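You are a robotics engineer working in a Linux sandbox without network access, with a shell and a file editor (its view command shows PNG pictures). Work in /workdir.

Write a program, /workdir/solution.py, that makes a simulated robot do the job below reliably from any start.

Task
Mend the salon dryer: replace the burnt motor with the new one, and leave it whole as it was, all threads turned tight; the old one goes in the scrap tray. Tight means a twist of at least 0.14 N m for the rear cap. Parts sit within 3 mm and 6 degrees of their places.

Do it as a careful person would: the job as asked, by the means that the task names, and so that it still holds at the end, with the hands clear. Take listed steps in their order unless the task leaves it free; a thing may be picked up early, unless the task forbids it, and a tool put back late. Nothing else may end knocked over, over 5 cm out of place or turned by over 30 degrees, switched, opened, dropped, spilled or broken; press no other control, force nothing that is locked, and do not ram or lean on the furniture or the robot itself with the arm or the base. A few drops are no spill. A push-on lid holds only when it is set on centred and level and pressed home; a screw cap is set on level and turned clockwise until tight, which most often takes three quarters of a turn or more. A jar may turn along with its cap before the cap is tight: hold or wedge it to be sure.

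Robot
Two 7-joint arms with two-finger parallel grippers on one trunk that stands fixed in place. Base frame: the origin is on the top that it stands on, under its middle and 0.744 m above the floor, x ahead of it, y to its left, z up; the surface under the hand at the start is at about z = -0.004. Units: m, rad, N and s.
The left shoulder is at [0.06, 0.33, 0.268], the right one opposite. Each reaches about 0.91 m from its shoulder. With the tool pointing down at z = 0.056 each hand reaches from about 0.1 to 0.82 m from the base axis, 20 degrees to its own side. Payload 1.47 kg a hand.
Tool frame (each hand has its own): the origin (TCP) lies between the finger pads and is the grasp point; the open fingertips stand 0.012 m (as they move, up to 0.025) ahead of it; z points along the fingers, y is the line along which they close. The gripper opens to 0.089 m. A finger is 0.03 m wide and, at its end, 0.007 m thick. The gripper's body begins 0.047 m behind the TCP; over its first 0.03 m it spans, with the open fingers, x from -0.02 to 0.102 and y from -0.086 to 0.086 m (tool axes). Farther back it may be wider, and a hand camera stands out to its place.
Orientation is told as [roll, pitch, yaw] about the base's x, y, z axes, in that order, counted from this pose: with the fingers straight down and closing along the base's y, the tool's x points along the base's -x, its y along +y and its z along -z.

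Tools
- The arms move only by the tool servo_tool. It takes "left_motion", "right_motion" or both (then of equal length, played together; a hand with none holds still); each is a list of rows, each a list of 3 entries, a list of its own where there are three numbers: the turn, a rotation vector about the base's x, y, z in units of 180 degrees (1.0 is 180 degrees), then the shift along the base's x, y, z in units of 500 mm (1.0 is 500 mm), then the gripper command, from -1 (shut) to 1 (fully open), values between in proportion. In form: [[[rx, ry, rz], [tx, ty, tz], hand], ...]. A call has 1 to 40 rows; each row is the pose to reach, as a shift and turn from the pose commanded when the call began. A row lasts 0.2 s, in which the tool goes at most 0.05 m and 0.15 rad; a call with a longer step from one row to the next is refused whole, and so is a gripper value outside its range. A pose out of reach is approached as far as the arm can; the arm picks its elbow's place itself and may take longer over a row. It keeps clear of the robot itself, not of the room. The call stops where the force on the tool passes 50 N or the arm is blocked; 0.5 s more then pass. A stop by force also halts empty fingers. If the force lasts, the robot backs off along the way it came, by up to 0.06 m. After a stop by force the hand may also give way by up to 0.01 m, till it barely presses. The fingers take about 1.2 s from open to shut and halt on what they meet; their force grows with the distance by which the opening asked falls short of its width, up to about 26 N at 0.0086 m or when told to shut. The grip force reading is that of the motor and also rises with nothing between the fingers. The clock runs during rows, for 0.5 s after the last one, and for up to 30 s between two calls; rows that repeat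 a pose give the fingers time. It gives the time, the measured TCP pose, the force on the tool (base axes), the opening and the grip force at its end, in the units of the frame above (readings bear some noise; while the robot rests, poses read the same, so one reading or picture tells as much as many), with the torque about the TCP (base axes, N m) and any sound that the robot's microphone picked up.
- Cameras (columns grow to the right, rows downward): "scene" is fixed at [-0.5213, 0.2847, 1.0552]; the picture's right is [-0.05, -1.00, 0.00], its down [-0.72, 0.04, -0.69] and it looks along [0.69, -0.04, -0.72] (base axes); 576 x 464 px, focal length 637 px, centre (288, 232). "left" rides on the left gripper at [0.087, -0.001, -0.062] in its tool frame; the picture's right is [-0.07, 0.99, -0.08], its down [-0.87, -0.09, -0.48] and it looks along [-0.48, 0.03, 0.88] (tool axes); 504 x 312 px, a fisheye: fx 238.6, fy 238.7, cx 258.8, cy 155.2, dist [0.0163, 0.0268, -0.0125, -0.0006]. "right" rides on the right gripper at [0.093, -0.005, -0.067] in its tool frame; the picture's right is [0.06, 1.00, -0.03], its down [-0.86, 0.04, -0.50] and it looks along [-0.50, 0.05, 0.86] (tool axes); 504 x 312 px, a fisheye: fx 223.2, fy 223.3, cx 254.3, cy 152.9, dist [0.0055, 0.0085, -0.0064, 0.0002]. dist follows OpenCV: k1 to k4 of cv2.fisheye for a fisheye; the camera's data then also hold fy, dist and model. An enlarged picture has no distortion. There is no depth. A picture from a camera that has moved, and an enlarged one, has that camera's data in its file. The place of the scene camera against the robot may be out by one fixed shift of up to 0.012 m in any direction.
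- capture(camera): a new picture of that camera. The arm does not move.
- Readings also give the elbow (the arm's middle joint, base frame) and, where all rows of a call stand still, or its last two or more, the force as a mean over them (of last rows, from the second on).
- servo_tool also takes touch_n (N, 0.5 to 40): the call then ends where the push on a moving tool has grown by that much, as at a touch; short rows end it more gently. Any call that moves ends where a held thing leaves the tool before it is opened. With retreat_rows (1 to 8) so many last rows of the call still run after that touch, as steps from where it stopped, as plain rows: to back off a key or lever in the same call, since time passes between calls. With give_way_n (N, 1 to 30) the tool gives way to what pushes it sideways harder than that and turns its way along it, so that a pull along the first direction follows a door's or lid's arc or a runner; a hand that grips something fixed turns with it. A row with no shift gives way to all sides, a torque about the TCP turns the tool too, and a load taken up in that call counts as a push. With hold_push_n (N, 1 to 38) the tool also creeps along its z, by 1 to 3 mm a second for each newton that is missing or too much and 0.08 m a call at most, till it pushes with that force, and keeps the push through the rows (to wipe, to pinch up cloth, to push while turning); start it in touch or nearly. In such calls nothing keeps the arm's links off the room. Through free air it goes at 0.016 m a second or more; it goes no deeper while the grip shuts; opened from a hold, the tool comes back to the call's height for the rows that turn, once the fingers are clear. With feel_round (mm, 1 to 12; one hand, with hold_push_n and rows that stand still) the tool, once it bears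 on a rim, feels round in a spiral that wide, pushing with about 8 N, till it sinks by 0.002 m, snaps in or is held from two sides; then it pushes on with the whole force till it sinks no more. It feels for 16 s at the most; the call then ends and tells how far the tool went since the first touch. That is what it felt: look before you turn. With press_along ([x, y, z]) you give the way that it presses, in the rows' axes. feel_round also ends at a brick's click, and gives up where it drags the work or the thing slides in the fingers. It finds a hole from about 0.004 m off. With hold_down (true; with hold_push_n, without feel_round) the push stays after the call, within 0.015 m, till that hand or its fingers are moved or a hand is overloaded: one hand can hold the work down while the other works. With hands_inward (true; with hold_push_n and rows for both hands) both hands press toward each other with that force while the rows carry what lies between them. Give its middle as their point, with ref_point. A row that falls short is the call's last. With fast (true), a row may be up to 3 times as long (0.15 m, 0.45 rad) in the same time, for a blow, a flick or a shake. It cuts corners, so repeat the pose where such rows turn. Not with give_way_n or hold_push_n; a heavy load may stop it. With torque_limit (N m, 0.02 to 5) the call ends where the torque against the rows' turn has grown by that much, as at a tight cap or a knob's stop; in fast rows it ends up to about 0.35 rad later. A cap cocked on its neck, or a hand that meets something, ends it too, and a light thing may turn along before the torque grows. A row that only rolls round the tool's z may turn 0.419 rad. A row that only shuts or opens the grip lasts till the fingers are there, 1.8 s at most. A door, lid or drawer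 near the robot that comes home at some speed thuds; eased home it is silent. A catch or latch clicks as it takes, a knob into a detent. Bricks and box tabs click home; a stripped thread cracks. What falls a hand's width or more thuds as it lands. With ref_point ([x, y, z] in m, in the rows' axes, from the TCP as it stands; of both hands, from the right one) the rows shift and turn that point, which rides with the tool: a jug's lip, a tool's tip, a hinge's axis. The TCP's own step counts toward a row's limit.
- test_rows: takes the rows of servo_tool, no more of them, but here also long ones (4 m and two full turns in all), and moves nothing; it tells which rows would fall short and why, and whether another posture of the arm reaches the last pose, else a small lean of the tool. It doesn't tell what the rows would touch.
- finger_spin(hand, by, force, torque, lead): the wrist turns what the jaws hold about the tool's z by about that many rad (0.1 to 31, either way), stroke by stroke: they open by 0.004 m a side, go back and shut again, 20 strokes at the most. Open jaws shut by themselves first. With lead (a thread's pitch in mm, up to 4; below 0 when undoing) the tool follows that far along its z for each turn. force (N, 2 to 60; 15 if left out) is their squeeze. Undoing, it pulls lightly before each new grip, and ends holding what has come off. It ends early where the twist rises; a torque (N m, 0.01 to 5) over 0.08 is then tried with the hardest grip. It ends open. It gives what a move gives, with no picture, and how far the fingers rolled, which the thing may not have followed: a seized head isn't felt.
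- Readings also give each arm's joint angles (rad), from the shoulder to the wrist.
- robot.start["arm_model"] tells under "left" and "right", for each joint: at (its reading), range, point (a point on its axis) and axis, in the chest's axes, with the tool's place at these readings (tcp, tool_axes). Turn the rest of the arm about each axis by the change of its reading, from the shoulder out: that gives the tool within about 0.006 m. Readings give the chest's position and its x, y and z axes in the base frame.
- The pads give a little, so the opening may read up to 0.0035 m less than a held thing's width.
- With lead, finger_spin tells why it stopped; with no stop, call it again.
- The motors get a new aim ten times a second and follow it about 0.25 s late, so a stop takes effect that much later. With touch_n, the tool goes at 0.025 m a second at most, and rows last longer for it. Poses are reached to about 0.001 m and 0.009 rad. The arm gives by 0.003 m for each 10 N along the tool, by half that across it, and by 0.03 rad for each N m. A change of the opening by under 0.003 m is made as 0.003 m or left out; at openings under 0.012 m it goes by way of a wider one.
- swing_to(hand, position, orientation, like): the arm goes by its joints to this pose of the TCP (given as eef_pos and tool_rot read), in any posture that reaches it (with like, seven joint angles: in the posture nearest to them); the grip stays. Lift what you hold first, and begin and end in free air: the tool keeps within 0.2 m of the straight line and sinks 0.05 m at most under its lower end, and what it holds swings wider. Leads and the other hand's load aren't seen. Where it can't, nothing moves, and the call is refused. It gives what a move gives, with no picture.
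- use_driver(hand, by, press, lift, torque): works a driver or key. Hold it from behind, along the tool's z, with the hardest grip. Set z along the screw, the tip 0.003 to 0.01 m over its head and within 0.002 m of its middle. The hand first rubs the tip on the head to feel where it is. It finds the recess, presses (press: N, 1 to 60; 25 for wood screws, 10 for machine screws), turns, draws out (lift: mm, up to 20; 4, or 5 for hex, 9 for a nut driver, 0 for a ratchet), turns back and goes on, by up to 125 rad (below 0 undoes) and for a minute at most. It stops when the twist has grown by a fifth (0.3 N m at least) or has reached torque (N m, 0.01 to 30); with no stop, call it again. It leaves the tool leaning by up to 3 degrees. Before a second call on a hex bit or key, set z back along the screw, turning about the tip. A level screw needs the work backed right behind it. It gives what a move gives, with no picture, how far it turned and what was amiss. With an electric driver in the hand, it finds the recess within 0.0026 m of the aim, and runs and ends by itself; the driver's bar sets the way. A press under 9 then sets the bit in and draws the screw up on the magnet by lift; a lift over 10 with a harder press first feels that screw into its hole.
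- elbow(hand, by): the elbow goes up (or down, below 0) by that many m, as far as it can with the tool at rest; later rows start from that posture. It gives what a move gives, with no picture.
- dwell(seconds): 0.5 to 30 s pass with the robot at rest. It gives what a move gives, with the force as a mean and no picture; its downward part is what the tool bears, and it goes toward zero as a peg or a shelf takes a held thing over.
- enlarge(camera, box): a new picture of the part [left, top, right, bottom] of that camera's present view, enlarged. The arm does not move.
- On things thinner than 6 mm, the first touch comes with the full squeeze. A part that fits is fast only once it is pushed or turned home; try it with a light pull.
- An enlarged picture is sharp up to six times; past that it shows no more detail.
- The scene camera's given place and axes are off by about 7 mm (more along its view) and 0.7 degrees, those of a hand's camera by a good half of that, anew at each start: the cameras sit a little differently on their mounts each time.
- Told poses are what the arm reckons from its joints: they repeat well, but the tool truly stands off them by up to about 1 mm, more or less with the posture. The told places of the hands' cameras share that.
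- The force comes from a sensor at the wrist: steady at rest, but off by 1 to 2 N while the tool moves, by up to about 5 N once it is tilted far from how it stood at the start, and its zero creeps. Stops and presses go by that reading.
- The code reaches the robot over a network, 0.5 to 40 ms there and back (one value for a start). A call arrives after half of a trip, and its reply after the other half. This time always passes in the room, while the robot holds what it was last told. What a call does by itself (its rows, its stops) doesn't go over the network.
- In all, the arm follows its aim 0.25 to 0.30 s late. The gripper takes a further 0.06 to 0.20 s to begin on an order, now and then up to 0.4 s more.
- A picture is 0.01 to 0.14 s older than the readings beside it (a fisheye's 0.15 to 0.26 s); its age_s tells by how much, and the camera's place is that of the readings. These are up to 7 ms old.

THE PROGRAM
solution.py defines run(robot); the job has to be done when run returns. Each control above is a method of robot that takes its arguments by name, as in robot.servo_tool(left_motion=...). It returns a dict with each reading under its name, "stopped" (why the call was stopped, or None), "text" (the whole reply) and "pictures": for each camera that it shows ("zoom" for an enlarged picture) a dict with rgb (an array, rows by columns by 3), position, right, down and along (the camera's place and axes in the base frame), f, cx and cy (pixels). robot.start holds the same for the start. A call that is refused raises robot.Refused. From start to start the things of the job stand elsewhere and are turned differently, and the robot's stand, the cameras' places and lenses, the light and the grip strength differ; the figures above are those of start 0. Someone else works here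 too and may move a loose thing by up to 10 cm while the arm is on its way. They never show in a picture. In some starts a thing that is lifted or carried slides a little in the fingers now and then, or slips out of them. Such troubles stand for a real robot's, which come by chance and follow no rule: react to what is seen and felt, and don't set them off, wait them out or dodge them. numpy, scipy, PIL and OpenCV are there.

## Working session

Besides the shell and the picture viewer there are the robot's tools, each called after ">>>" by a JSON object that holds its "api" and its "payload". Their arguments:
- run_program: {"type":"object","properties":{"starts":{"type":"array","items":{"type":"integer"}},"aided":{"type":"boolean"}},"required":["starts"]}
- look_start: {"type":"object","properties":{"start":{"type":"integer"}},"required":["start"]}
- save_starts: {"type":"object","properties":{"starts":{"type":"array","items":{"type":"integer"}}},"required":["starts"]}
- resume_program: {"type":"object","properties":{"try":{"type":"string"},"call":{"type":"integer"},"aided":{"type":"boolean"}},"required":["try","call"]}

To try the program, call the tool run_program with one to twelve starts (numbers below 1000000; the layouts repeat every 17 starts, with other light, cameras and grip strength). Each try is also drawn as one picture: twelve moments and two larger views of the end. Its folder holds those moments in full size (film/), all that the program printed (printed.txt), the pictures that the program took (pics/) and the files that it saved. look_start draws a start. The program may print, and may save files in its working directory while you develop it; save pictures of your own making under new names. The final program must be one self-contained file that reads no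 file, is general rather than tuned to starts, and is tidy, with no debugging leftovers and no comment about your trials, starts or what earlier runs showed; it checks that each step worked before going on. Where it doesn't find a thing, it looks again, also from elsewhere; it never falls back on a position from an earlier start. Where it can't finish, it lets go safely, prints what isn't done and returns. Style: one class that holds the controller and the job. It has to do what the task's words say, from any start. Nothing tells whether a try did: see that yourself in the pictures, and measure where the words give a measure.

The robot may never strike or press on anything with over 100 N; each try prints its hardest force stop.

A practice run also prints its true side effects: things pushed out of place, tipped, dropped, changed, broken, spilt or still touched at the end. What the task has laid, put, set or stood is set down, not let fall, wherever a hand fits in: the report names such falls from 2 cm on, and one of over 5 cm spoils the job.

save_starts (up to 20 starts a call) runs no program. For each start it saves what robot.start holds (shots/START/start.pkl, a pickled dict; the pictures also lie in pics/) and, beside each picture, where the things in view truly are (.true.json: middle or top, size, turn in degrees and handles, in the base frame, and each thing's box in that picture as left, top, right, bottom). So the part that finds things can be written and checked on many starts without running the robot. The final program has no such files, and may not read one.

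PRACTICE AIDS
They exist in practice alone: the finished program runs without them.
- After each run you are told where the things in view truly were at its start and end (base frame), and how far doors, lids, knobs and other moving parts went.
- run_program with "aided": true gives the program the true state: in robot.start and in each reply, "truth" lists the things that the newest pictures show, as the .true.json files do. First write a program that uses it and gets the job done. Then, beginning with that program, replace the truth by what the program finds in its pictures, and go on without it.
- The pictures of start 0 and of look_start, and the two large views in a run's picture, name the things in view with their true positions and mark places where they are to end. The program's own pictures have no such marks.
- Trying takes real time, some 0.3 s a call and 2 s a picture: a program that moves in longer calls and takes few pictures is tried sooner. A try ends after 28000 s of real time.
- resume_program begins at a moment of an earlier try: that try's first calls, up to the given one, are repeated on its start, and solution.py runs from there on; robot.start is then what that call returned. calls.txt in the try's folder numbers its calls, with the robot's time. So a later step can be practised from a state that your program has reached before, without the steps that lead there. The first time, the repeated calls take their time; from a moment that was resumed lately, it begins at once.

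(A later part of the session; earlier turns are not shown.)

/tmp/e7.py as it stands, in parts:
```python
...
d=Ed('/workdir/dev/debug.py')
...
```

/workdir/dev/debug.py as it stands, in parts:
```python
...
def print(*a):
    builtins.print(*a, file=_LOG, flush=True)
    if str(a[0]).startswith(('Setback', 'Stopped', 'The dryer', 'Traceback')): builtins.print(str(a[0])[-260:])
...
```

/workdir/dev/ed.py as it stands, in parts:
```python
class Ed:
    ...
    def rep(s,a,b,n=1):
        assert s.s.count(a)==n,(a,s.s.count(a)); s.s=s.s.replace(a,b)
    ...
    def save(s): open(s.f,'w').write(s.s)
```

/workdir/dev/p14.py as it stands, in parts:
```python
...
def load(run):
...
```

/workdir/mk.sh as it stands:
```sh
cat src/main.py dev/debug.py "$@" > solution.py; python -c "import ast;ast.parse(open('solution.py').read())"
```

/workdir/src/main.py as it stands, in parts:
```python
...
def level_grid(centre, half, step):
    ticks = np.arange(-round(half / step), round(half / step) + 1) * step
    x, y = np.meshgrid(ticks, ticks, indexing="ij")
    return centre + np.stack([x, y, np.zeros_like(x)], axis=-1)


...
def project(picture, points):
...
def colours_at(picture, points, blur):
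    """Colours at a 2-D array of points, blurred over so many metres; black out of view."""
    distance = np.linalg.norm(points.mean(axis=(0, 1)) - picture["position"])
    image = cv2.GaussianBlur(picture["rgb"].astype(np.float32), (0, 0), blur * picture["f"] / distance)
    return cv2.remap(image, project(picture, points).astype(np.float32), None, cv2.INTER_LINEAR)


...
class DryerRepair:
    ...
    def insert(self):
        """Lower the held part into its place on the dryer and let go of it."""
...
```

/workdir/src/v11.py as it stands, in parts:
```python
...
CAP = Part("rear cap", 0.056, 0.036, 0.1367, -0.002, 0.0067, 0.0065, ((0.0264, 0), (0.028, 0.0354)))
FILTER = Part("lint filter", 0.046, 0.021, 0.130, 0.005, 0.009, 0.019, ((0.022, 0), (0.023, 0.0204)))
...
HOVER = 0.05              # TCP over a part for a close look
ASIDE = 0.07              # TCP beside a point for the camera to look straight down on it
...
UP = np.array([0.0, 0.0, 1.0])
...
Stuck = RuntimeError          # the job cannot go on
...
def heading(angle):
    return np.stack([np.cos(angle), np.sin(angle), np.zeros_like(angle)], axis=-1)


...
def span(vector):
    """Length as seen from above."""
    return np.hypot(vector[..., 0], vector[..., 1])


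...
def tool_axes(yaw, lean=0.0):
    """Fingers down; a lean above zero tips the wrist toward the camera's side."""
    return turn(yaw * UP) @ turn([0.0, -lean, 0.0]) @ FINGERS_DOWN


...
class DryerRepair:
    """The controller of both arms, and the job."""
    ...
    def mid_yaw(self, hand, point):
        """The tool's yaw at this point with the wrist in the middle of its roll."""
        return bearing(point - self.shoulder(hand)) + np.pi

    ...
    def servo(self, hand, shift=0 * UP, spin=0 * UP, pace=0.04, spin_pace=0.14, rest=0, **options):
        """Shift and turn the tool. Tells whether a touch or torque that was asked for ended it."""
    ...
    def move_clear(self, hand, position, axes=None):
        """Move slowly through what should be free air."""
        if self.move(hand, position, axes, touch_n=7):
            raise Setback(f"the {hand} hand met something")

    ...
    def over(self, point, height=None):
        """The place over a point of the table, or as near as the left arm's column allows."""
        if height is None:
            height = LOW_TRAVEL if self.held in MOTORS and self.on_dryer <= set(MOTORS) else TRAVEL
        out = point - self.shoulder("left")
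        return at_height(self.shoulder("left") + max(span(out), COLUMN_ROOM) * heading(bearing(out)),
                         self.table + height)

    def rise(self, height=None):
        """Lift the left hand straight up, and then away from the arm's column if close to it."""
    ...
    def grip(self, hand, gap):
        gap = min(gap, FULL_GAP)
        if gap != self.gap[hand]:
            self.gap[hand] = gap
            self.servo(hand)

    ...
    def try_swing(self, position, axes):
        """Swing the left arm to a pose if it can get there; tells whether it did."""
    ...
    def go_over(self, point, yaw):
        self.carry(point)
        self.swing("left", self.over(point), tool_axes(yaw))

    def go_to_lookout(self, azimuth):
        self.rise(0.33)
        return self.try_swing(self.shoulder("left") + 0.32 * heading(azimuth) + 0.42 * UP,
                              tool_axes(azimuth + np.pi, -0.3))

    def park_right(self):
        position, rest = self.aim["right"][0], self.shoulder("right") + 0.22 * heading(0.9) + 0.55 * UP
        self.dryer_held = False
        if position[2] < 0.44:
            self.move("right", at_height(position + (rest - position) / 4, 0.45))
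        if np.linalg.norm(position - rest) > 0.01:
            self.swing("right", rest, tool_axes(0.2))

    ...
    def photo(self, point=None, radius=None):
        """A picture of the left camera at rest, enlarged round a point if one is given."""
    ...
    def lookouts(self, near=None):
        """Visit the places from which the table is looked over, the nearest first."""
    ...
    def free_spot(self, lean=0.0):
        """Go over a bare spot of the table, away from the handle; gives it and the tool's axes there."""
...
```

```bash
cd /workdir && grep -n -E "Setback|FELT|PICKED|PRESSED|STOOD|LYING|open " runs/057_start166/log.txt | cut -c1-250; tail -8 runs/057_start166/log.txt | cut -c1-250
```

```text
32:FELT rear cap [0.3247 0.1273 0.1263] [0.3247 0.1273 0.1261] TRUE [0.324, 0.128, 0.108] top 0.125 tilt 0 yaw 32.0
34:   open rear cap TRUE [0.324, 0.128, 0.108] top 0.125 tilt 0 yaw 32.0
37:   open rear cap TRUE [0.324, 0.128, 0.108] top 0.125 tilt 0 yaw 32.0
58:   open rear cap TRUE [0.526, 0.302, 0.01] top 0.027 tilt 0 yaw 34.0
70:FELT lint filter [0.3247 0.1273 0.1194] [0.3247 0.1273 0.1196] TRUE [0.324, 0.129, 0.108] top 0.118 tilt 0 yaw -136.0
72:   open lint filter TRUE [0.324, 0.129, 0.108] top 0.118 tilt 0 yaw -136.0
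100:Setback: stopped (left hand): the held thing left the tool; the commanded pose is now the measured one
113:FELT lint filter None [0.3247 0.1273 0.1196] TRUE [0.265, 0.378, 0.003] top 0.013 tilt 180 yaw -18.0
119:FELT burnt motor [0.3247 0.1273 0.114 ] [0.3247 0.1273 0.1148] TRUE [0.324, 0.129, 0.092] top 0.113 tilt 0 yaw -136.0
121:   open burnt motor TRUE [0.324, 0.129, 0.092] top 0.113 tilt 0 yaw -136.0
129:Setback: let go
145:FELT burnt motor [0.3247 0.1273 0.132 ] [0.3247 0.1273 0.1148] TRUE [0.324, 0.129, 0.092] top 0.113 tilt 0 yaw -136.0
160:   open burnt motor TRUE [0.324, 0.129, 0.092] top 0.113 tilt 0 yaw -136.0
168:   open burnt motor TRUE [0.324, 0.129, 0.092] top 0.113 tilt 0 yaw -136.0
255:LYING (array([0.4789, 0.3864, 0.0141]), np.float64(1.0471975511965976)) TRUE [0.324, 0.129, 0.092] top 0.113 tilt 0 yaw -136.0
257:   open motor's can 
271:   open burnt motor TRUE [0.324, 0.129, 0.092] top 0.113 tilt 0 yaw -136.0
273:STOOD [0.4789 0.3924 0.0366] TRUE [0.324, 0.129, 0.092] top 0.113 tilt 0 yaw -136.0
274:   open burnt motor TRUE [0.324, 0.129, 0.092] top 0.113 tilt 0 yaw -136.0
278:   open burnt motor TRUE [0.324, 0.129, 0.092] top 0.113 tilt 0 yaw -136.0
284:   open burnt motor TRUE [0.324, 0.129, 0.092] top 0.113 tilt 0 yaw -136.0
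288:PICKED burnt motor [-0.0001 -0.      0.0086] 0.0 [0.4663 0.4063 0.1738] TRUE [0.324, 0.129, 0.092] top 0.113 tilt 0 yaw -136.0
297:   open burnt motor TRUE [0.324, 0.129, 0.092] top 0.113 tilt 0 yaw -136.0
309:   open new motor TRUE [0.015, 0.188, 0.014] top 0.035 tilt 0 yaw 25.0
315:   open new motor TRUE [0.015, 0.188, 0.014] top 0.035 tilt 0 yaw 25.0
320:PICKED new motor [0.0034 0.     0.0124] 0.3 [0.0036 0.1492 0.1701] TRUE [0.015, 0.188, 0.014] top 0.035 tilt 0 yaw 25.0
324:Setback: let go
338:FELT new motor [0.3247 0.1273 0.114 ] [0.3247 0.1273 0.1148] TRUE [0.015, 0.188, 0.014] top 0.035 tilt 0 yaw 25.0
340:   open new motor TRUE [0.015, 0.188, 0.014] top 0.035 tilt 0 yaw 25.0
352:   open new motor TRUE [0.015, 0.188, 0.014] top 0.035 tilt 0 yaw 25.0
358:   open new motor TRUE [0.015, 0.188, 0.014] top 0.035 tilt 0 yaw 25.0
364:   open new motor TRUE [0.015, 0.188, 0.014] top 0.035 tilt 0 yaw 25.0
368:Setback: stopped in row 4 (left hand): the held thing left the tool; the commanded pose is now the measured one
374:   open new motor TRUE [0.015, 0.188, 0.014] top 0.035 tilt 0 yaw 25.0
378:   open new motor TRUE [0.015, 0.188, 0.014] top 0.035 tilt 0 yaw 25.0
384:   open new motor TRUE [0.015, 0.188, 0.014] top 0.035 tilt 0 yaw 25.0
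388:PICKED new motor [0.0002 0.     0.009 ] 0.0 [0.4773 0.4171 0.1737] TRUE [0.015, 0.188, 0.014] top 0.035 tilt 0 yaw 25.0
396:   open new motor TRUE [0.015, 0.188, 0.014] top 0.035 tilt 0 yaw 25.0
401:PRESSED new motor -0.0
  524 779.8 l lower<press_home<push_in p[325.  127.2 138.8] r[0.002, 0.001, -2.387] F[0.1, -0.2, 0.8] Tz0.0 g0.02 TOUCH
PRESSED new motor -0.0
  525 780.8 l rise<carry<carry p[324.4 128.  213.6] r[0.005, 0.001, -2.387] F[-0.1, -0.1, -0.3] Tz-0.01 g0.02
  526 783.1 l swing<go_over<sight_all_round p[324.6 127.  213.8] r[-0.004, 0.0, 2.491] F[0.0, -0.2, 0.0] Tz-0.01 g0.02
SIGHT new motor [0.3247 0.1273 0.1148] -> [0.3251 0.1264 0.1148] TRUE [0.015, 0.188, 0.014] top 0.035 tilt 0 yaw 25.0
Stopped: test over, both motors done. Not done: fit the lint filter; screw the rear cap tight; look over the work.
  529 785.3 l grip<recover<<module> p[324.6 127.  213.8] r[-0.003, 0.0, 2.483] F[0.1, -0.2, 0.1] Tz0.0 g0.036
  530 786.5 l rise<<module><_run_code p[324.1 127.5 324.2] r[-0.003, 0.002, 2.483] F[-0.2, -0.2, -0.2] Tz-0.02 g0.036
```

View /workdir/runs/057_start166/film.png

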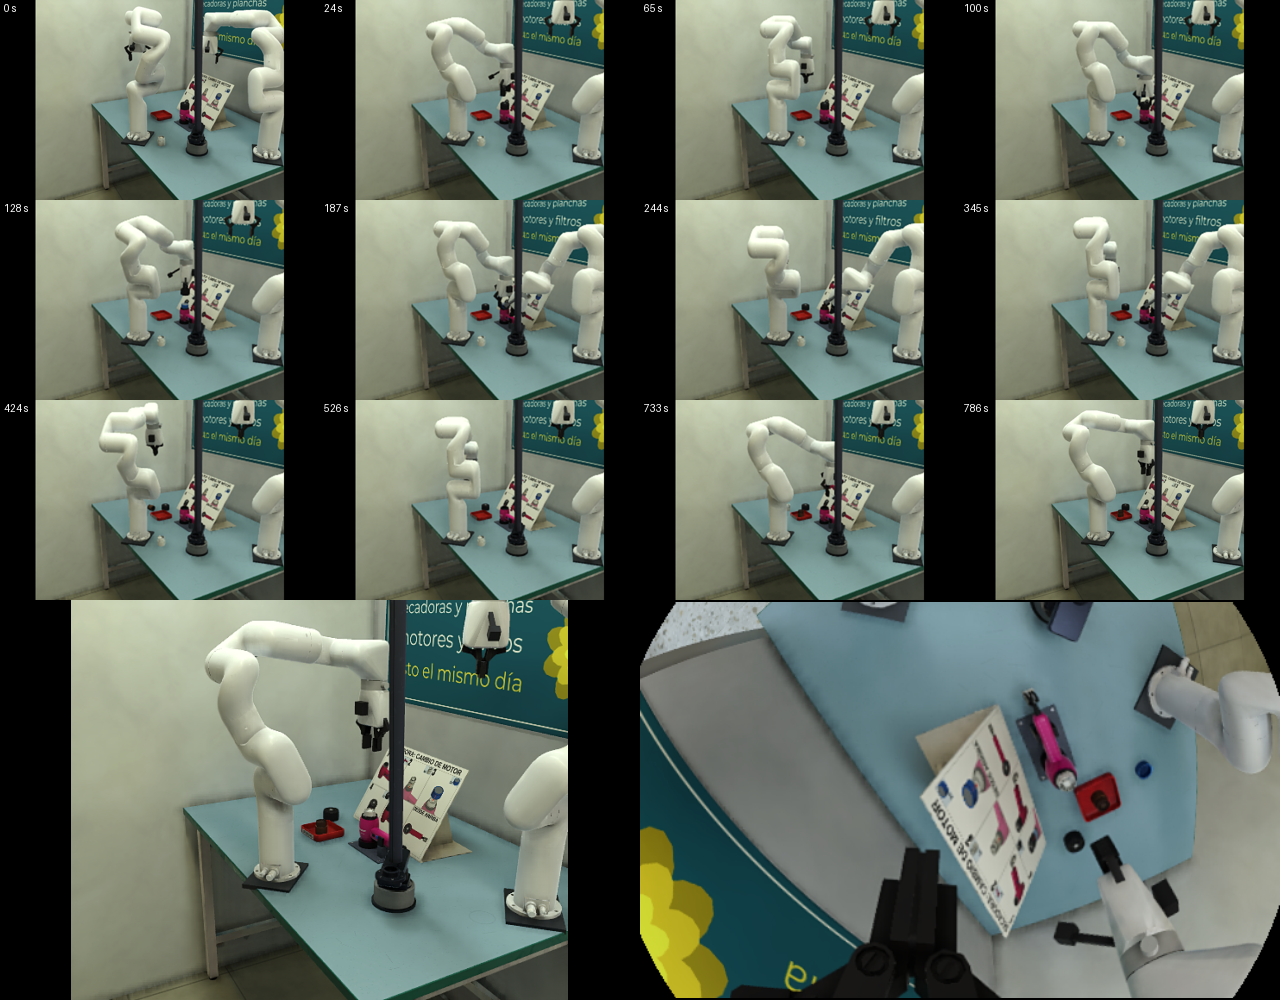

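```bash
cd /workdir && sed -n 70,122p runs/057_start166/log.txt | cut -c1-260; sed -n 360,372p runs/057_start166/log.txt | cut -c1-260; grep -l "left the tool" runs/*/log.txt | while read f; do echo $f $(grep "left the tool" $f | grep -v Setback | awk '{print $4}' | tr '\n' ' '); done
```

```text
FELT lint filter [0.3247 0.1273 0.1194] [0.3247 0.1273 0.1196] TRUE [0.324, 0.129, 0.108] top 0.118 tilt 0 yaw -136.0
  90 185.6 l grip<open_round<grasp p[324.6 127.1 155.5] r[0.001, -0.002, -2.391] F[-0.1, 0.1, -0.1] Tz-0.02 g0.0605
   open lint filter TRUE [0.324, 0.129, 0.108] top 0.118 tilt 0 yaw -136.0
  91 187.4 l move_clear<grasp<take_off p[324.6 127.6 123.7] r[0.0, -0.002, -2.391] F[0.1, 0.1, -0.2] Tz-0.02 g0.0605
  92 189.2 l grip<squeeze<grasp p[324.7 127.7 124.5] r[0.0, -0.002, -2.391] F[0.1, 0.0, -0.2] Tz-0.01 g0.0445
  93 190.2 l rock_off_filter<take_off<remove p[324.6 127.8 124.5] r[0.0, -0.002, -2.391] F[0.8, -0.2, -3.1] Tz-0.01 g0.0445
  94 191.1 l rock_off_filter<take_off<remove p[324.4 127.9 124.5] r[0.001, -0.002, -2.389] F[2.2, -1.0, -8.0] Tz-0.02 g0.0445
  95 192.1 l rock_off_filter<take_off<remove p[324.4 127.5 128.3] r[0.0, -0.002, -2.391] F[-0.4, 0.2, -1.7] Tz-0.02 g0.0445
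  96 193.0 l rock_off_filter<take_off<remove p[325.5 126.6 127.4] r[-0.054, 0.002, -2.393] F[-0.9, 0.4, 1.8] Tz-0.02 g0.0445
  97 194.0 l rock_off_filter<take_off<remove p[323.6 128.3 126.9] r[0.058, 0.002, -2.391] F[0.0, -0.4, -1.5] Tz-0.01 g0.0445
  98 194.9 l rock_off_filter<take_off<remove p[325.4 126.6 128.5] r[-0.058, 0.002, -2.391] F[-0.6, 0.4, -0.3] Tz-0.02 g0.0445
  99 195.9 l rock_off_filter<take_off<remove p[324.  128.2 129.2] r[0.051, 0.0, -2.389] F[0.1, -0.2, -0.3] Tz-0.02 g0.0445
  100 197.3 l rock_off_filter<take_off<remove p[325.2 126.8 130.3] r[-0.054, -0.002, -2.387] F[0.1, -0.2, -0.4] Tz-0.02 g0.0445
  101 198.3 l rock_off_filter<take_off<remove p[323.9 128.1 131.2] r[0.048, 0.0, -2.389] F[0.3, 0.2, -1.5] Tz-0.02 g0.0445
  102 199.2 l rock_off_filter<take_off<remove p[325.4 126.5 132.5] r[-0.054, 0.0, -2.388] F[-0.2, 0.3, 0.3] Tz-0.01 g0.0445
  103 200.3 l rock_off_filter<take_off<remove p[324.  128.6 133.1] r[0.051, 0.0, -2.388] F[-0.2, -0.5, -1.4] Tz-0.01 g0.0445
  104 201.2 l rock_off_filter<take_off<remove p[325.3 126.7 134.2] r[-0.056, -0.004, -2.395] F[0.3, 0.7, -1.0] Tz-0.01 g0.0445
  105 202.4 l rock_off_filter<take_off<remove p[324.2 128.2 135.1] r[0.049, 0.0, -2.394] F[-0.2, 0.5, 0.2] Tz-0.02 g0.0445
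  106 203.3 l rock_off_filter<take_off<remove p[325.3 126.4 136.2] r[-0.054, 0.002, -2.394] F[-0.1, 0.5, -0.1] Tz-0.01 g0.0445
  107 204.3 l rock_off_filter<take_off<remove p[324.1 128.2 137.6] r[0.054, -0.002, -2.395] F[0.1, 0.1, -0.2] Tz-0.02 g0.0445
  108 205.2 l rock_off_filter<take_off<remove p[325.4 126.6 138.4] r[-0.056, 0.004, -2.395] F[0.1, 0.1, -0.3] Tz-0.02 g0.0445
  109 206.4 l rock_off_filter<take_off<remove p[323.9 128.3 139.4] r[0.054, -0.002, -2.395] F[0.1, 0.2, -0.3] Tz-0.01 g0.0445
  110 207.3 l rock_off_filter<take_off<remove p[325.2 126.5 140.3] r[-0.054, -0.002, -2.394] F[0.0, 0.1, -0.4] Tz-0.02 g0.0445
  111 208.3 l rock_off_filter<take_off<remove p[324.2 128.2 141.6] r[0.058, 0.002, -2.386] F[-0.1, 0.1, -0.1] Tz-0.02 g0.0445
  112 209.1 l rock_off_filter<take_off<remove p[324.6 127.2 142.1] r[0.0, 0.0, -2.387] F[0.3, -0.1, -0.1] Tz-0.02 g0.0445
  113 213.2 l draw_up<rock_off_filter<take_off p[324.7 127.3 177.1] r[0.0, 0.0, -2.387] F[0.0, 0.0, -0.3] Tz-0.02 g0.0445
  114 213.9 l rise<draw_up<rock_off_filter p[324.1 127.8 214.2] r[-0.002, 0.0, -2.386] F[-0.1, 0.1, -0.3] Tz-0.02 g0.0445
SIGHT burnt motor [0.3247 0.1273 0.1228] -> [0.3292 0.1313 0.1228] TRUE [0.324, 0.129, 0.092] top 0.113 tilt 0 yaw -136.0
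  118 221.3 l carry<carry<reach_for p[291.3 396.5 213.5] r[-0.002, -0.002, -1.456] F[0.0, 0.0, -0.1] Tz-0.01 g0.0445
  119 224.8 l swing<try_swing<reach_for p[291.5 396.6 213.6] r[-0.002, -0.002, 3.024] F[0.2, 0.3, 0.0] Tz0.0 g0.0144 heard: thud stopped (left hand): the held thing left the tool; the commanded pose is now the measured one
Setback: stopped (left hand): the held thing left the tool; the commanded pose is now the measured one
  120 226.2 l grip<recover<<module> p[291.5 396.6 213.6] r[-0.002, -0.002, 3.024] F[0.3, 0.2, 0.0] Tz0.0 g0.0304
  121 228.8 r park_right<recover<<module> p[247.2  10.8 444.7] r[0.451, 0.002, -0.591] F[0.4, -0.5, -0.4] Tz0.02 g0.0
  122 230.7 r swing<park_right<recover p[ 196.3 -157.8  550.5] r[-0.002, -0.004, 0.203] F[0.3, -0.3, 0.2] Tz0.0 g0.0
  123 232.7 r swing<hold_dryer<take_off p[263.8  67.3 388.3] r[0.449, -0.004, -0.591] F[0.6, -0.9, -0.3] Tz0.06 g0.0
  124 244.5 r move_clear<hold_dryer<take_off p[263.7  67.6 108. ] r[0.448, -0.004, -0.59] F[0.4, -0.8, -0.2] Tz0.05 g0.0
  125 247.3 r lower<hold_dryer<take_off p[264.2  67.7  89.7] r[0.448, -0.004, -0.59] F[0.3, -1.3, 0.8] Tz0.04 g0.0 TOUCH
  126 249.7 r hold_dryer<take_off<remove p[264.1  67.7  89.5] r[0.452, -0.003, -0.59] F[-0.9, -5.6, 9.8] Tz0.06 g0.0
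  127 252.5 l swing<go_over<top_on_dryer p[324.1 127.3 214.3] r[0.003, 0.0, -2.391] F[0.1, 0.1, 0.1] Tz-0.01 g0.0304
  128 254.8 l move_clear<top_on_dryer<take_off p[324.1 127.3 169.4] r[0.003, -0.002, -2.393] F[-0.3, 0.2, -0.1] Tz-0.01 g0.0304
  129 256.1 l grip<feel_top<top_on_dryer p[324.1 127.3 169.5] r[0.003, 0.0, -2.393] F[-0.2, 0.2, 0.0] Tz-0.01 g0.0
  130 259.9 l lower<feel_top<top_on_dryer p[324.5 127.1 137.9] r[0.003, -0.002, -2.393] F[0.1, 0.2, 0.9] Tz0.0 g0.0
  131 260.6 l top_on_dryer<take_off<remove p[323.7 127.6 149.7] r[0.003, 0.0, -2.393] F[0.0, 0.0, -0.3] Tz-0.01 g0.0
FELT lint filter None [0.3247 0.1273 0.1196] TRUE [0.265, 0.378, 0.003] top 0.013 tilt 180 yaw -18.0
  132 261.6 l rise<carry<carry p[324.3 127.6 214. ] r[0.005, 0.0, -2.391] F[0.2, 0.1, 0.0] Tz-0.01 g0.0
  133 262.4 l swing<go_over<top_on_dryer p[324.6 127.4 214.3] r[0.003, 0.0, -2.393] F[0.2, 0.0, 0.2] Tz0.0 g0.0
  134 263.9 l move_clear<top_on_dryer<take_off p[324.4 127.6 187.8] r[0.003, 0.0, -2.393] F[0.0, 0.1, 0.1] Tz-0.02 g0.0
  135 270.1 l lower<feel_top<top_on_dryer p[324.9 127.4 138. ] r[0.003, 0.0, -2.393] F[-0.2, 0.3, 1.0] Tz-0.01 g0.0 TOUCH
  136 270.9 l top_on_dryer<take_off<scrap_old_motor p[324.  127.8 149.8] r[0.003, 0.0, -2.393] F[0.1, 0.0, 0.1] Tz0.0 g0.0
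FELT burnt motor [0.3247 0.1273 0.114 ] [0.3247 0.1273 0.1148] TRUE [0.324, 0.129, 0.092] top 0.113 tilt 0 yaw -136.0
  137 272.4 l grip<open_round<grasp p[324.  127.8 149.8] r[0.003, 0.0, -2.393] F[0.2, -0.1, 0.2] Tz0.0 g0.0511
   open burnt motor TRUE [0.324, 0.129, 0.092] top 0.113 tilt 0 yaw -136.0
  138 274.1 l move_clear<grasp<take_off p[324.6 127.2 122.9] r[0.005, 0.0, -2.393] F[-0.2, 0.1, -0.1] Tz-0.01 g0.0511
REACH [0.4789 0.3924 0.0456] [0. 0.]
SIGHT new motor [0.4789 0.3924 0.0366] -> [0.48   0.3939 0.0366] TRUE [0.015, 0.188, 0.014] top 0.035 tilt 0 yaw 25.0
  486 720.1 l move_clear<pick_up<set_in p[479.7 394.   86.3] r[0.004, 0.002, -2.997] F[0.3, -0.2, 0.0] Tz-0.01 g0.0511
SIGHT new motor [0.48   0.3939 0.0366] -> [0.4799 0.3932 0.0366] TRUE [0.015, 0.188, 0.014] top 0.035 tilt 0 yaw 25.0
   open new motor TRUE [0.015, 0.188, 0.014] top 0.035 tilt 0 yaw 25.0
  489 723.4 l move_clear<grasp<pick_up p[479.7 392.8  45.1] r[0.004, 0.0, -2.999] F[0.2, -0.5, 0.1] Tz-0.01 g0.0511
  490 724.7 l grip<squeeze<grasp p[479.5 392.8  45.4] r[0.004, 0.0, -2.999] F[0.0, -0.4, 0.1] Tz0.0 g0.0353
  491 726.1 l rise<pick_up<set_in p[478.9 393.  181.9] r[0.002, 0.0, -2.996] F[0.2, -0.2, 0.0] Tz-0.02 g0.0023 heard: thud stopped in row 4 (left hand): the held thing left the tool; the commanded pose is now the measured one
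Setback: stopped in row 4 (left hand): the held thing left the tool; the commanded pose is now the measured one
  492 727.3 l grip<recover<<module> p[479.  393.1 182.1] r[0.002, 0.0, -2.996] F[0.2, -0.4, -0.2] Tz-0.02 g0.018
  493 728.0 l rise<recover<<module> p[478.7 393.1 215.2] r[0.002, 0.003, -2.997] F[0.4, -0.3, -0.1] Tz0.0 g0.018
  494 730.7 l swing<go_over<follow_dryer p[272.9  79.  213.8] r[0.0, 0.0, -2.391] F[0.0, -0.3, -0.3] Tz-0.01 g0.018
SIGHT dryer's neck [0.3247 0.1273 0.0998] -> [0.3255 0.128  0.0998] 
runs/019_start4/log.txt rise<pick_up<fit
runs/028_start1/log.txt swing<go_over<look_down_on
runs/028_start9/log.txt rise<pick_up<set_in rise<pick_up<set_in swing<go_over<look_down_on
runs/031_start102/log.txt swing<go_over<reach_for
runs/031_start106/log.txt rise<pick_up<set_in
runs/032_start10/log.txt rise<pick_up<f rise<pick_up<f
runs/033_start5/log.txt lower<topple<f
runs/037_start102/log.txt swing<try_swing<reach_for
runs/038_start113/log.txt rise<pick_up<scrap_old_motor
runs/038_start115/log.txt rise<pick_up<set_in
runs/038_start121/log.txt rise<pick_up<set_in
runs/038_start126/log.txt rise<pick_up<set_in
runs/039_start134/log.txt swing<try_swing<reach_for
runs/040_start143/log.txt rise<pick_up<scrap_old_motor
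runs/040_start144/log.txt rise<reach_for<<lambda>
runs/042_start146/log.txt move_clear<put_down<<lambda> swing<try_swing<reach_for swing<try_swing<reach_for
runs/043_start134/log.txt move_clear<put_down<put_aside rise<reach_for<free_spot
runs/048_start158/log.txt draw_up<take_off<scrap_old_motor row
runs/048_start165/log.txt rise<carry<carry
runs/048_start167/log.txt rise<pick_up<scrap_old_motor
runs/055_start251/log.txt rise<draw_up<take_off
runs/056_start157/log.txt draw_up<take_off<scrap_old_motor draw_up<take_off<scrap_old_motor
runs/056_start166/log.txt draw_up<take_off<scrap_old_motor draw_up<take_off<scrap_old_motor row
runs/056_start167/log.txt carry<carry<reach_for
runs/056_start170/log.txt rise<pick_up<scrap_old_motor
runs/056_start171/log.txt draw_up<take_off<remove draw_up<take_off<remove row
runs/057_start163/log.txt rise<carry<carry swing<try_swing<reach_for
runs/057_start166/log.txt swing<try_swing<reach_for rise<pick_up<set_in
```

```bash
cd /workdir && python - <<'EOF'
import glob,re,collections
n=0;c=collections.Counter()
for f in sorted(glob.glob('runs/*/log.txt')):
    L=open(f).read().split('\n')
    if any('rock_off' in l for l in L): n+=1
    g=None
    for l in L:
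        m=re.search(r'^\s+\d+ [\d.]+ l .* g([\d.]+)',l)
        if m:
            if 'left the tool' in l:
                k='motor' if g<0.0425 else 'filter' if g<0.049 else 'cap'
                c[k]+=1
                if k!='motor': print(f,g,l[:140])
            g=float(m.group(1))
print(n,c)
EOF
grep -h "INHAND" runs/0[345]*/log.txt | grep -v motor | awk '{print $2,$3,$7,$8}' | sed 's/\]//' | awk '{printf "%s %s %.3f %s\n",$1,$2,$3,$4}' | sort | uniq -c
```

```text
runs/057_start166/log.txt 0.0445   119 224.8 l swing<try_swing<reach_for p[291.5 396.6 213.6] r[-0.002, -0.002, 3.024] F[0.2, 0.3, 0.0] Tz0.0 g0.0144 heard: thud stopped (le
144 Counter({'motor': 38, 'filter': 1})
      1 lint filter -0.150 [0.323
     11 lint filter 0.000 
      1 lint filter 0.000 [0.2339
      1 lint filter 0.000 [0.2341
      1 lint filter 0.000 [0.2461
      1 lint filter 0.000 [0.2464
      1 lint filter 0.000 [0.2465
      1 lint filter 0.000 [0.2466
      1 lint filter 0.000 [0.247
      1 lint filter 0.000 [0.2472
      2 lint filter 0.000 [0.2476
      1 lint filter 0.000 [0.2907
      1 lint filter 0.000 [0.2909
      1 lint filter 0.000 [0.2912
      1 lint filter 0.000 [0.2916
      1 lint filter 0.000 [0.2923
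      1 lint filter 0.000 [0.2929
      1 lint filter 0.000 [0.3122
      1 lint filter 0.000 [0.3123
      1 lint filter 0.000 [0.3125
      1 lint filter 0.000 [0.3126
      2 lint filter 0.000 [0.3128
      1 lint filter 0.000 [0.3129
      3 lint filter 0.000 [0.313
      1 lint filter 0.000 [0.3132
      1 lint filter 0.000 [0.3134
      1 lint filter 0.000 [0.314
      1 lint filter 0.000 [0.3141
      1 lint filter 0.000 [0.3143
      1 lint filter 0.000 [0.3218
      2 lint filter 0.000 [0.3222
      2 lint filter 0.000 [0.3223
      1 lint filter 0.000 [0.3224
      1 lint filter 0.000 [0.3226
      2 lint filter 0.000 [0.3228
      1 lint filter 0.000 [0.3229
      2 lint filter 0.000 [0.3233
      1 lint filter 0.000 [0.3234
      1 lint filter 0.000 [0.3236
      1 lint filter 0.000 [0.3237
      1 lint filter 0.000 [0.3238
      2 lint filter 0.000 [0.3242
      1 lint filter 0.000 [0.3244
      1 lint filter 0.000 [0.3246
      1 lint filter 0.000 [0.3249
      1 lint filter 0.000 [0.3251
      1 lint filter 0.000 [0.335
      1 lint filter 0.000 [0.3353
      1 lint filter 0.000 [0.3355
      1 lint filter 0.000 [0.3471
      1 lint filter 0.000 [0.3473
      1 lint filter 0.000 [0.3476
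      2 lint filter 0.000 [0.3561
      1 lint filter 0.000 [0.3567
      1 lint filter 0.000 [0.3573
      1 lint filter 0.000 [0.3637
      2 lint filter 0.000 [0.3638
      1 lint filter 0.150 [0.3359
      1 rear cap -0.000 -0.15
      2 rear cap -0.001 0.0
      5 rear cap -0.002 
     26 rear cap -0.002 0.0
      3 rear cap -0.007 0.0
      5 rear cap -0.008 0.0
      6 rear cap 0.000 
      1 rear cap 0.000 [0.2339
      1 rear cap 0.000 [0.2342
      1 rear cap 0.000 [0.2349
      1 rear cap 0.000 [0.2457
      1 rear cap 0.000 [0.2459
      1 rear cap 0.000 [0.247
      1 rear cap 0.000 [0.2471
      1 rear cap 0.000 [0.2472
      1 rear cap 0.000 [0.2484
      1 rear cap 0.000 [0.2915
      1 rear cap 0.000 [0.2923
      1 rear cap 0.000 [0.3123
      1 rear cap 0.000 [0.3124
      1 rear cap 0.000 [0.3128
      1 rear cap 0.000 [0.3131
      2 rear cap 0.000 [0.3132
      1 rear cap 0.000 [0.3133
      1 rear cap 0.000 [0.3136
      1 rear cap 0.000 [0.3139
      1 rear cap 0.000 [0.322
      1 rear cap 0.000 [0.3221
      1 rear cap 0.000 [0.3222
      1 rear cap 0.000 [0.3224
      1 rear cap 0.000 [0.3225
      1 rear cap 0.000 [0.3227
      1 rear cap 0.000 [0.3232
      1 rear cap 0.000 [0.3233
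      2 rear cap 0.000 [0.3235
      1 rear cap 0.000 [0.3237
      1 rear cap 0.000 [0.3238
      1 rear cap 0.000 [0.3249
      1 rear cap 0.000 [0.325
      1 rear cap 0.000 [0.3354
      1 rear cap 0.000 [0.3471
      1 rear cap 0.000 [0.3479
      1 rear cap 0.000 [0.3555
      1 rear cap 0.000 [0.3634
      1 rear cap 0.000 [0.3637
      1 rear cap 0.056 [0.3132
      1 rear cap 0.176 [0.3212
```

```bash
cd /workdir && grep -h -E " r (lower<hold_dryer|hold_dryer<)" runs/05[5-7]*/log.txt | awk '{print $4, $0}' | sed -E 's/ +[0-9]+ [0-9.]+ r [^ ]+//' | cut -c1-120 | paste - - | sed -E 's/(lower<hold_dryer<take_off|hold_dryer<take_off<[a-z_]+)//g; s/r\[[^]]*\]//g; s/Tz[^ ]* g[^ \t]*//g' | head -70
```

```text
 p[337.2 128.2  91.4]  F[0.2, -0.3, 0.5]  TOUCH	 p[337.4 128.6  91.3]  F[-2.1, -3.0, 10.2] 
 p[257.3  24.3 100. ]  F[-0.2, 0.1, 0.6]  TOUCH	 p[257.4  25.2  99.9]  F[0.6, -0.3, 5.7] 
 p[308.6  73.   92.5]  F[0.3, -0.4, 0.6]  TOUCH	 p[308.8  73.9  92.6]  F[-0.8, -4.9, 11.2] 
 p[263.2  69.   89.7]  F[-0.3, -0.2, 0.6]  TOUCH	 p[263.2  69.3  89.6]  F[-1.9, -4.9, 11.2] 
 p[262.9  55.1  92. ]  F[0.1, 0.0, 1.2]  TOUCH	 p[262.9  55.4  91.9]  F[-1.5, -5.0, 10.9] 
 p[232.1 113.5  99.1]  F[-0.3, -0.2, 0.1]  TOUCH	 p[232.3 114.   98.9]  F[-2.6, -4.8, 10.0] 
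 p[188.6  49.1  97.1]  F[-0.5, 0.2, 0.6]  TOUCH	 p[188.5  49.6  97. ]  F[0.1, 1.8, 2.8] 
 p[313.4  94.1  99.2]  F[-0.4, 0.4, 0.7]  TOUCH	 p[313.6  94.6  99.1]  F[-2.4, -3.1, 9.4] 
 p[264.8  67.8  90. ]  F[-0.1, -0.1, 0.7]  TOUCH	 p[264.8  68.   89.8]  F[-0.7, -3.4, 11.3] 
 p[265.   67.   90.2]  F[0.0, 0.3, 0.1]  TOUCH	 p[265.   67.   90.1]  F[-0.1, -4.1, 9.6] 
 p[317.8 165.8  93.9]  F[-0.3, 0.3, 0.6]  TOUCH	 p[318.  166.3  93.8]  F[-2.2, -4.3, 11.4] 
 p[318.5 166.   94.4]  F[0.1, 0.8, 1.7]  TOUCH	 p[318.8 166.3  94.3]  F[-1.4, -2.7, 10.7] 
 p[303.8  76.6  90.4]  F[0.1, 0.2, 0.7]  TOUCH	 p[304.4  77.4  90.4]  F[-1.2, -2.6, 10.5] 
 p[304.3  76.9  90.5]  F[0.1, 0.1, 0.7]  TOUCH	 p[304.1  77.1  90.4]  F[-2.3, -4.5, 10.0] 
 p[304.   76.6  90.7]  F[0.4, 0.6, 0.5]  TOUCH	 p[304.3  76.9  90.5]  F[-0.7, -3.5, 8.9] 
 p[343.5 130.   92.3]  F[-0.1, 0.0, 1.0]  TOUCH	 p[343.8 130.4  92.1]  F[-1.6, -2.5, 9.1] 
 p[342.9 130.   92.3]  F[0.0, 0.5, 0.3]  TOUCH	 p[343.4 130.5  92.2]  F[-1.9, -2.8, 9.4] 
 p[343.4 130.5  92.3]  F[0.0, 0.5, 0.6]  TOUCH	 p[343.5 130.6  92.2]  F[-3.3, -4.1, 10.5] 
 p[343.4 130.   92.4]  F[0.0, -0.1, -0.2]  TOUCH	 p[343.8 130.5  92.3]  F[-1.6, -2.9, 9.1] 
 p[343.3 129.8  92.2]  F[0.2, -0.3, 0.0]  TOUCH	 p[343.7 130.1  92. ]  F[-1.8, -4.4, 11.0] 
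 p[343.5 130.1  92.1]  F[0.2, -0.3, 0.4]  TOUCH	 p[343.7 130.4  92. ]  F[-1.7, -3.4, 9.6] 
 p[343.2 130.6  92.3]  F[0.3, -0.1, 0.1]  TOUCH	 p[343.4 130.8  92.1]  F[-1.7, -3.4, 9.4] 
 p[239.4  71.8  95.8]  F[0.2, 0.3, 0.1]  TOUCH	 p[239.4  73.1  95.7]  F[-1.5, -4.4, 11.7] 
 p[239.6  72.2  96. ]  F[0.2, 0.4, -0.1]  TOUCH	 p[239.6  72.4  95.8]  F[-0.8, -5.9, 12.0] 
 p[254.1  21.1  93.5]  F[0.6, 0.6, 0.3]  TOUCH	 p[254.3  22.2  93.4]  F[-0.8, 0.4, 4.1] 
 p[253.6  21.3  93.5]  F[-0.3, 0.4, 1.5]  TOUCH	 p[253.6  21.9  93.4]  F[-1.8, -3.1, 9.7] 
 p[254.2  21.5  93.6]  F[0.5, 0.8, 0.7]  TOUCH	 p[254.4  21.7  93.5]  F[0.0, 0.2, 5.6] 
 p[337.  128.5  91.4]  F[0.0, -0.1, 0.1]  TOUCH	 p[337.4 128.7  91.2]  F[-2.3, -1.6, 8.8] 
 p[337.8 128.2  91.4]  F[0.4, -0.2, 0.1]  TOUCH	 p[337.9 128.4  91.3]  F[-2.1, -3.4, 11.2] 
 p[337.8 128.4  91.4]  F[-0.2, 0.0, 0.6]  TOUCH	 p[338.  128.7  91.2]  F[-2.3, -3.9, 11.1] 
 p[309.9  71.4  92.6]  F[-0.4, 0.1, 0.7]  TOUCH	 p[310.2  72.4  92.3]  F[-2.8, -2.4, 10.6] 
 p[309.9  71.5  92.7]  F[-0.4, -0.2, 0.4]  TOUCH	 p[310.2  71.8  92.5]  F[-3.2, -4.8, 10.7] 
 p[309.7  71.8  92.4]  F[0.0, -0.4, 1.1]  TOUCH	 p[309.7  72.2  92.3]  F[-2.3, -5.2, 11.2] 
 p[264.6  67.2  90.1]  F[0.3, -0.7, 0.4]  TOUCH	 p[264.6  67.4  89.9]  F[-1.4, -6.4, 11.0] 
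 p[263.6  67.5  89.9]  F[0.6, -1.8, 2.1]  TOUCH	 p[263.5  67.4  89.7]  F[-1.0, -6.8, 11.8] 
 p[263.9  68.   89.9]  F[0.1, -1.1, 1.2]  TOUCH	 p[263.8  68.1  89.7]  F[-0.7, -2.7, 7.7] 
 p[263.9  67.8  89.9]  F[0.5, -1.2, 0.6]  TOUCH	 p[263.8  67.9  89.8]  F[-1.1, -4.2, 9.9] 
 p[264.   67.   90.1]  F[0.8, -1.2, -0.7]  TOUCH	 p[264.   67.4  89.9]  F[-0.8, -7.0, 11.4] 
 p[187.1  -3.5  93.8]  F[0.1, 0.8, 1.3]  TOUCH	 p[187.   -3.1  93.7]  F[-1.1, -2.6, 11.0] 
 p[186.9  -3.4  93.9]  F[0.1, 1.0, 1.0]  TOUCH	 p[186.9  -3.1  93.8]  F[-0.4, -1.2, 8.1] 
 p[187.   -3.6  93.6]  F[-0.6, 0.8, 1.3]  TOUCH	 p[187.   -3.3  93.6]  F[-1.1, -1.1, 8.1] 
 p[186.8  -3.5  93.7]  F[-0.9, 0.6, 0.7]  TOUCH	 p[186.9  -3.1  93.6]  F[-1.4, -3.4, 10.5] 
 p[233.6 113.5  98.6]  F[-0.3, 0.2, 0.6]  TOUCH	 p[233.8 114.2  98.5]  F[-0.7, -2.3, 9.1] 
 p[233.6 113.9  98.7]  F[-0.5, 0.3, 0.2]  TOUCH	 p[233.6 113.9  98.5]  F[-1.7, -3.6, 11.4] 
 p[233.3 113.7  98.7]  F[-0.2, 0.5, 0.5]  TOUCH	 p[233.4 113.8  98.6]  F[-2.0, -4.3, 10.3] 
 p[192.2  46.3  97.2]  F[0.0, -0.1, 0.6]  TOUCH	 p[192.1  47.8  97. ]  F[0.7, -1.8, 6.9] 
 p[192.2  46.1  97.2]  F[0.1, 0.1, 0.6]  TOUCH	 p[192.4  47.2  96.9]  F[1.2, 0.4, 3.7] 
 p[191.9  46.9  97. ]  F[0.1, -0.3, 1.9]  TOUCH	 p[192.   47.   96.9]  F[-1.2, -0.5, 6.1] 
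 p[313.5 165.7  94.3]  F[-0.5, 0.7, 0.0]  TOUCH	 p[313.9 166.1  94.1]  F[-2.5, -4.3, 11.2] 
 p[312.8 165.4  94.5]  F[-0.4, 1.0, 0.3]  TOUCH	 p[313.5 166.4  93.9]  F[-2.0, -2.9, 9.8] 
 p[313.1 165.7  94.4]  F[-0.7, 1.1, -0.3]  TOUCH	 p[314.3 167.7  94.1]  F[-0.5, 1.7, 8.5] 
 p[312.9 165.7  94.3]  F[-0.6, 0.8, 0.1]  TOUCH	 p[313.6 166.5  94.3]  F[-1.8, -2.4, 9.7] 
 p[312.8 166.1  94.1]  F[-0.3, 1.0, 0.0]  TOUCH	 p[313.7 166.6  94.3]  F[-1.8, -3.0, 9.3] 
 p[313.3 166.   94.3]  F[-0.4, 0.8, 0.1]  TOUCH	 p[313.5 166.5  94.1]  F[-2.5, -3.7, 10.8] 
 p[310.5  95.4  99.3]  F[0.3, 0.2, 0.8]  TOUCH	 p[310.7  96.3  99.2]  F[-1.8, -2.9, 10.6] 
 p[310.6  95.5  99.3]  F[0.2, 0.2, 1.0]  TOUCH	 p[310.8  95.6  99.2]  F[-2.6, -4.7, 10.7] 
 p[311.1  95.8  99.3]  F[-0.5, -0.1, 1.8]  TOUCH	 p[311.1  95.9  99.1]  F[-1.7, -1.8, 9.5] 
 p[303.8  76.6  90.4]  F[-0.3, 0.1, 0.8]  TOUCH	 p[304.1  77.8  90.4]  F[-2.3, -3.4, 9.7] 
 p[304.4  76.4  90.6]  F[-0.2, 0.1, 0.5]  TOUCH	 p[304.6  76.8  90.5]  F[-0.6, -3.8, 9.2] 
 p[304.2  76.1  90.4]  F[-0.2, 0.0, 0.6]  TOUCH	 p[304.4  76.5  90.3]  F[-2.4, -4.8, 10.0] 
 p[343.4 129.8  92.3]  F[0.0, 0.3, -0.5]  TOUCH	 p[343.7 130.7  92. ]  F[-2.4, -3.5, 10.3] 
 p[343.1 129.8  92.1]  F[-0.1, 0.2, -0.8]  TOUCH	 p[343.9 130.9  92.2]  F[-1.3, -1.5, 7.4] 
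 p[343.6 129.4  92.2]  F[-0.1, -0.4, 0.6]  TOUCH	 p[344.1 129.8  92. ]  F[-1.7, -3.1, 9.3] 
 p[234.3   9.3  96.4]  F[-0.1, 0.2, 0.1]  TOUCH	 p[234.4  10.2  96.1]  F[-0.3, -2.6, 8.8] 
 p[233.8   9.5  96.3]  F[-0.3, 0.0, 0.5]  TOUCH	 p[233.8   9.7  96.1]  F[-2.5, -2.9, 10.0] 
 p[233.7   9.2  96.3]  F[0.1, -0.4, 0.1]  TOUCH	 p[234.  10.  96.]  F[-2.4, -3.9, 9.8] 
 p[301.4  61.   98.8]  F[-0.1, 0.2, 0.6]  TOUCH	 p[301.9  61.4  98.6]  F[-1.9, -2.9, 10.0] 
 p[301.8  60.8  98.7]  F[-0.2, 0.1, 0.4]  TOUCH	 p[302.   60.9  98.5]  F[-2.2, -2.6, 9.9] 
 p[301.5  61.3  98.6]  F[-0.3, 0.2, 0.3]  TOUCH	 p[301.8  61.2  98.4]  F[-2.3, -2.8, 10.1] 
 p[301.5  61.5  98.8]  F[-0.1, -0.4, 0.4]  TOUCH	 p[301.6  61.5  98.7]  F[-1.4, -3.2, 9.5] 
```

```bash
cd /workdir && cat dev/p24.py | head -30; cat dev/x_flip.py; cat dev/ed.py; python - <<'EOF'
import pickle,sys,numpy as np,cv2
sys.path.insert(0,'src')
from main import *
import __main__
P=pickle.load(open('runs/057_start166/pics.pkl','rb'))
c=np.array([0.265,0.378,0.013])
out=[]
for p in P:
    if p['n']<120: continue
    pic=p['pic']; px=project(pic,c); h,w=pic['rgb'].shape[:2]
    if 0<px[0]<w and 0<px[1]<h:
        res=pic['f']/np.linalg.norm(c-pic['position'])
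        out.append((res,p['n'],colours_at(pic,level_grid(c,0.05,0.0005),0.0001)))
out.sort(key=lambda o:-o[0])
print([(int(o[0]),o[1]) for o in out[:10]])
cv2.imwrite('dev/up_filter.png',np.hstack([o[2] for o in out[:6]])[...,::-1])
EOF
```

```text
import sys, json, numpy as np, cv2
sys.path.insert(0,'src'); import main as M
from PIL import Image
def pic(path):
    d=json.load(open(path+'.json')); p={k:(np.array(v) if isinstance(v,list) else v) for k,v in d.items()}
    p['rgb']=np.array(Image.open(path+'.png').convert('RGB')); return p
if __name__=='__main__':
    ims=[]
    for n in ('142','184','189','195','208'):
        p=pic(f'runs/049_start203/pics/{n}_zoom'); ims.append(cv2.resize(p['rgb'],(400,400)))
    Image.fromarray(np.hstack(ims)).save('view/a.png')

def flip(self, part):
    global TIP_UP
    self.held = part._replace(height=0.036)
    self.put_aside(min(self.held_lean, 0) * 0 + max(self.held_lean, -0.05) - 1.25)
    self.on_dryer.discard(part)
    self.places.pop(part, None)
    near = self.places.pop(part._replace(height=0.036))
    lying = self.search_lying(part, near)
    if not lying: raise Setback('flip failed')
    keep, TIP_UP = TIP_UP, 1.42
    rf = self.reach_for
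    self.reach_for = lambda t, g, leans, *a: rf(t, g, (0.3,) if len(leans) > 1 else leans, *a)
    try: self.places[part] = self.stand_up(part, lying[0], lying[1] + np.pi)
    finally: TIP_UP = keep; del self.reach_for
    raise Setback('flipped on purpose')
DONE = set()
def _after(s, r, p):
    if p in MOTORS and p not in DONE:
        DONE.add(p); s.park_right(); flip(s, p)
_pd = DryerRepair.put_down
DryerRepair.put_down = lambda s, spot, axes: _pd(s, spot + (0.016 * UP if TIP_UP > 1 else 0), axes)
_wrap('take_off', lambda s, r, p: r and _after(s, r, p))
_wrap('pick_up', _after)
class Ed:
    def __init__(s,f='/workdir/src/main.py'): s.f=f;s.s=open(f).read()
    def rep(s,a,b,n=1):
        assert s.s.count(a)==n,(a,s.s.count(a)); s.s=s.s.replace(a,b)
    def between(s,a,b,new):
        i=s.s.index(a);j=s.s.index(b,i); s.s=s.s[:i]+new+s.s[j:]
    def save(s): open(s.f,'w').write(s.s)
[(2617, 203), (2607, 269), (2510, 226), (2506, 288), (2351, 309), (2235, 253), (2207, 332), (1010, 394), (988, 390), (949, 192)][ WARN:0@0.554] global loadsave.cpp:1063 imwrite_ Unsupported depth image for selected encoder is fallbacked to CV_8U.
```

View /workdir/dev/up_filter.png

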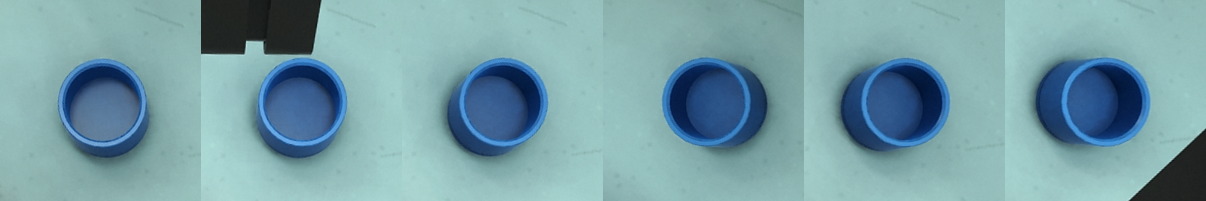

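```bash
cd /workdir && python - <<'EOF'
import sys; sys.path.insert(0,'dev')
from ed import Ed
e=Ed()
e.rep("""        self.servo("right", rest=8, hold_push_n=10, hold_down=True, press_along=[0, 0, -1])
""","""        for push in (4, 10):
            self.servo("right", rest=6, hold_push_n=push, hold_down=True, press_along=[0, 0, -1])
""")
e.save()
EOF
cat > dev/x_cups.py <<'EOF'

def put_aside(s, lean=0.0):
    p = s.held; rng = np.random.default_rng(int(s.axis[0] * 1e7) + len(p.name))
    spot, axes = s.free_spot()
    tilt = rng.uniform(0, 0.9)
    s.servo('left', spin=tilt * s.aim['left'][1][:, 1])
    s.grip('left', p.width + 0.008); s.robot.dwell(seconds=8)
    s.held = None; s.on_dryer.discard(p)
    s.go_to_lookout(-0.35); s.robot.capture(camera='scene'); s.photo()
    t = s.robot.T[p.name]; d = np.array(t['centre']) - spot
    s.places[p] = np.array(t['centre'])
    builtins.print(f"DROP {p.name} tilt {tilt:.2f} -> moved {span(d):.3f} z {t['centre'][2] - s.table:.3f} tilt {t['tilt']}")
DryerRepair.put_aside = put_aside
def scrap(s):
    s.park_right()
    for _ in s.lookouts():
        for p in (CAP, FILTER): s.photo(np.array(s.robot.T[p.name]['centre']), 0.09)
    for p in (CAP, FILTER):
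        g = np.array(s.robot.T[p.name]['centre'])
        with suppress(Setback):
            yaw = s.mid_yaw('left', g) + 2.8
            s.try_swing(s.over(g + ASIDE * heading(yaw), 0.36), tool_axes(yaw)); s.photo(g, 0.08)
            s.grip('left', p.width + 0.016)
            s.go_over(g, s.mid_yaw('left', g)); s.photo(g, 0.14)
            s.move_clear('left', g + (p.height / 2 + HOVER) * UP); s.photo(g + p.height / 2 * UP, 0.042)
            s.rise()
    raise Stuck('test over')
DryerRepair.scrap_old_motor = scrap
EOF
sh mk.sh dev/x_cups.py
```

```text
(no output)
```

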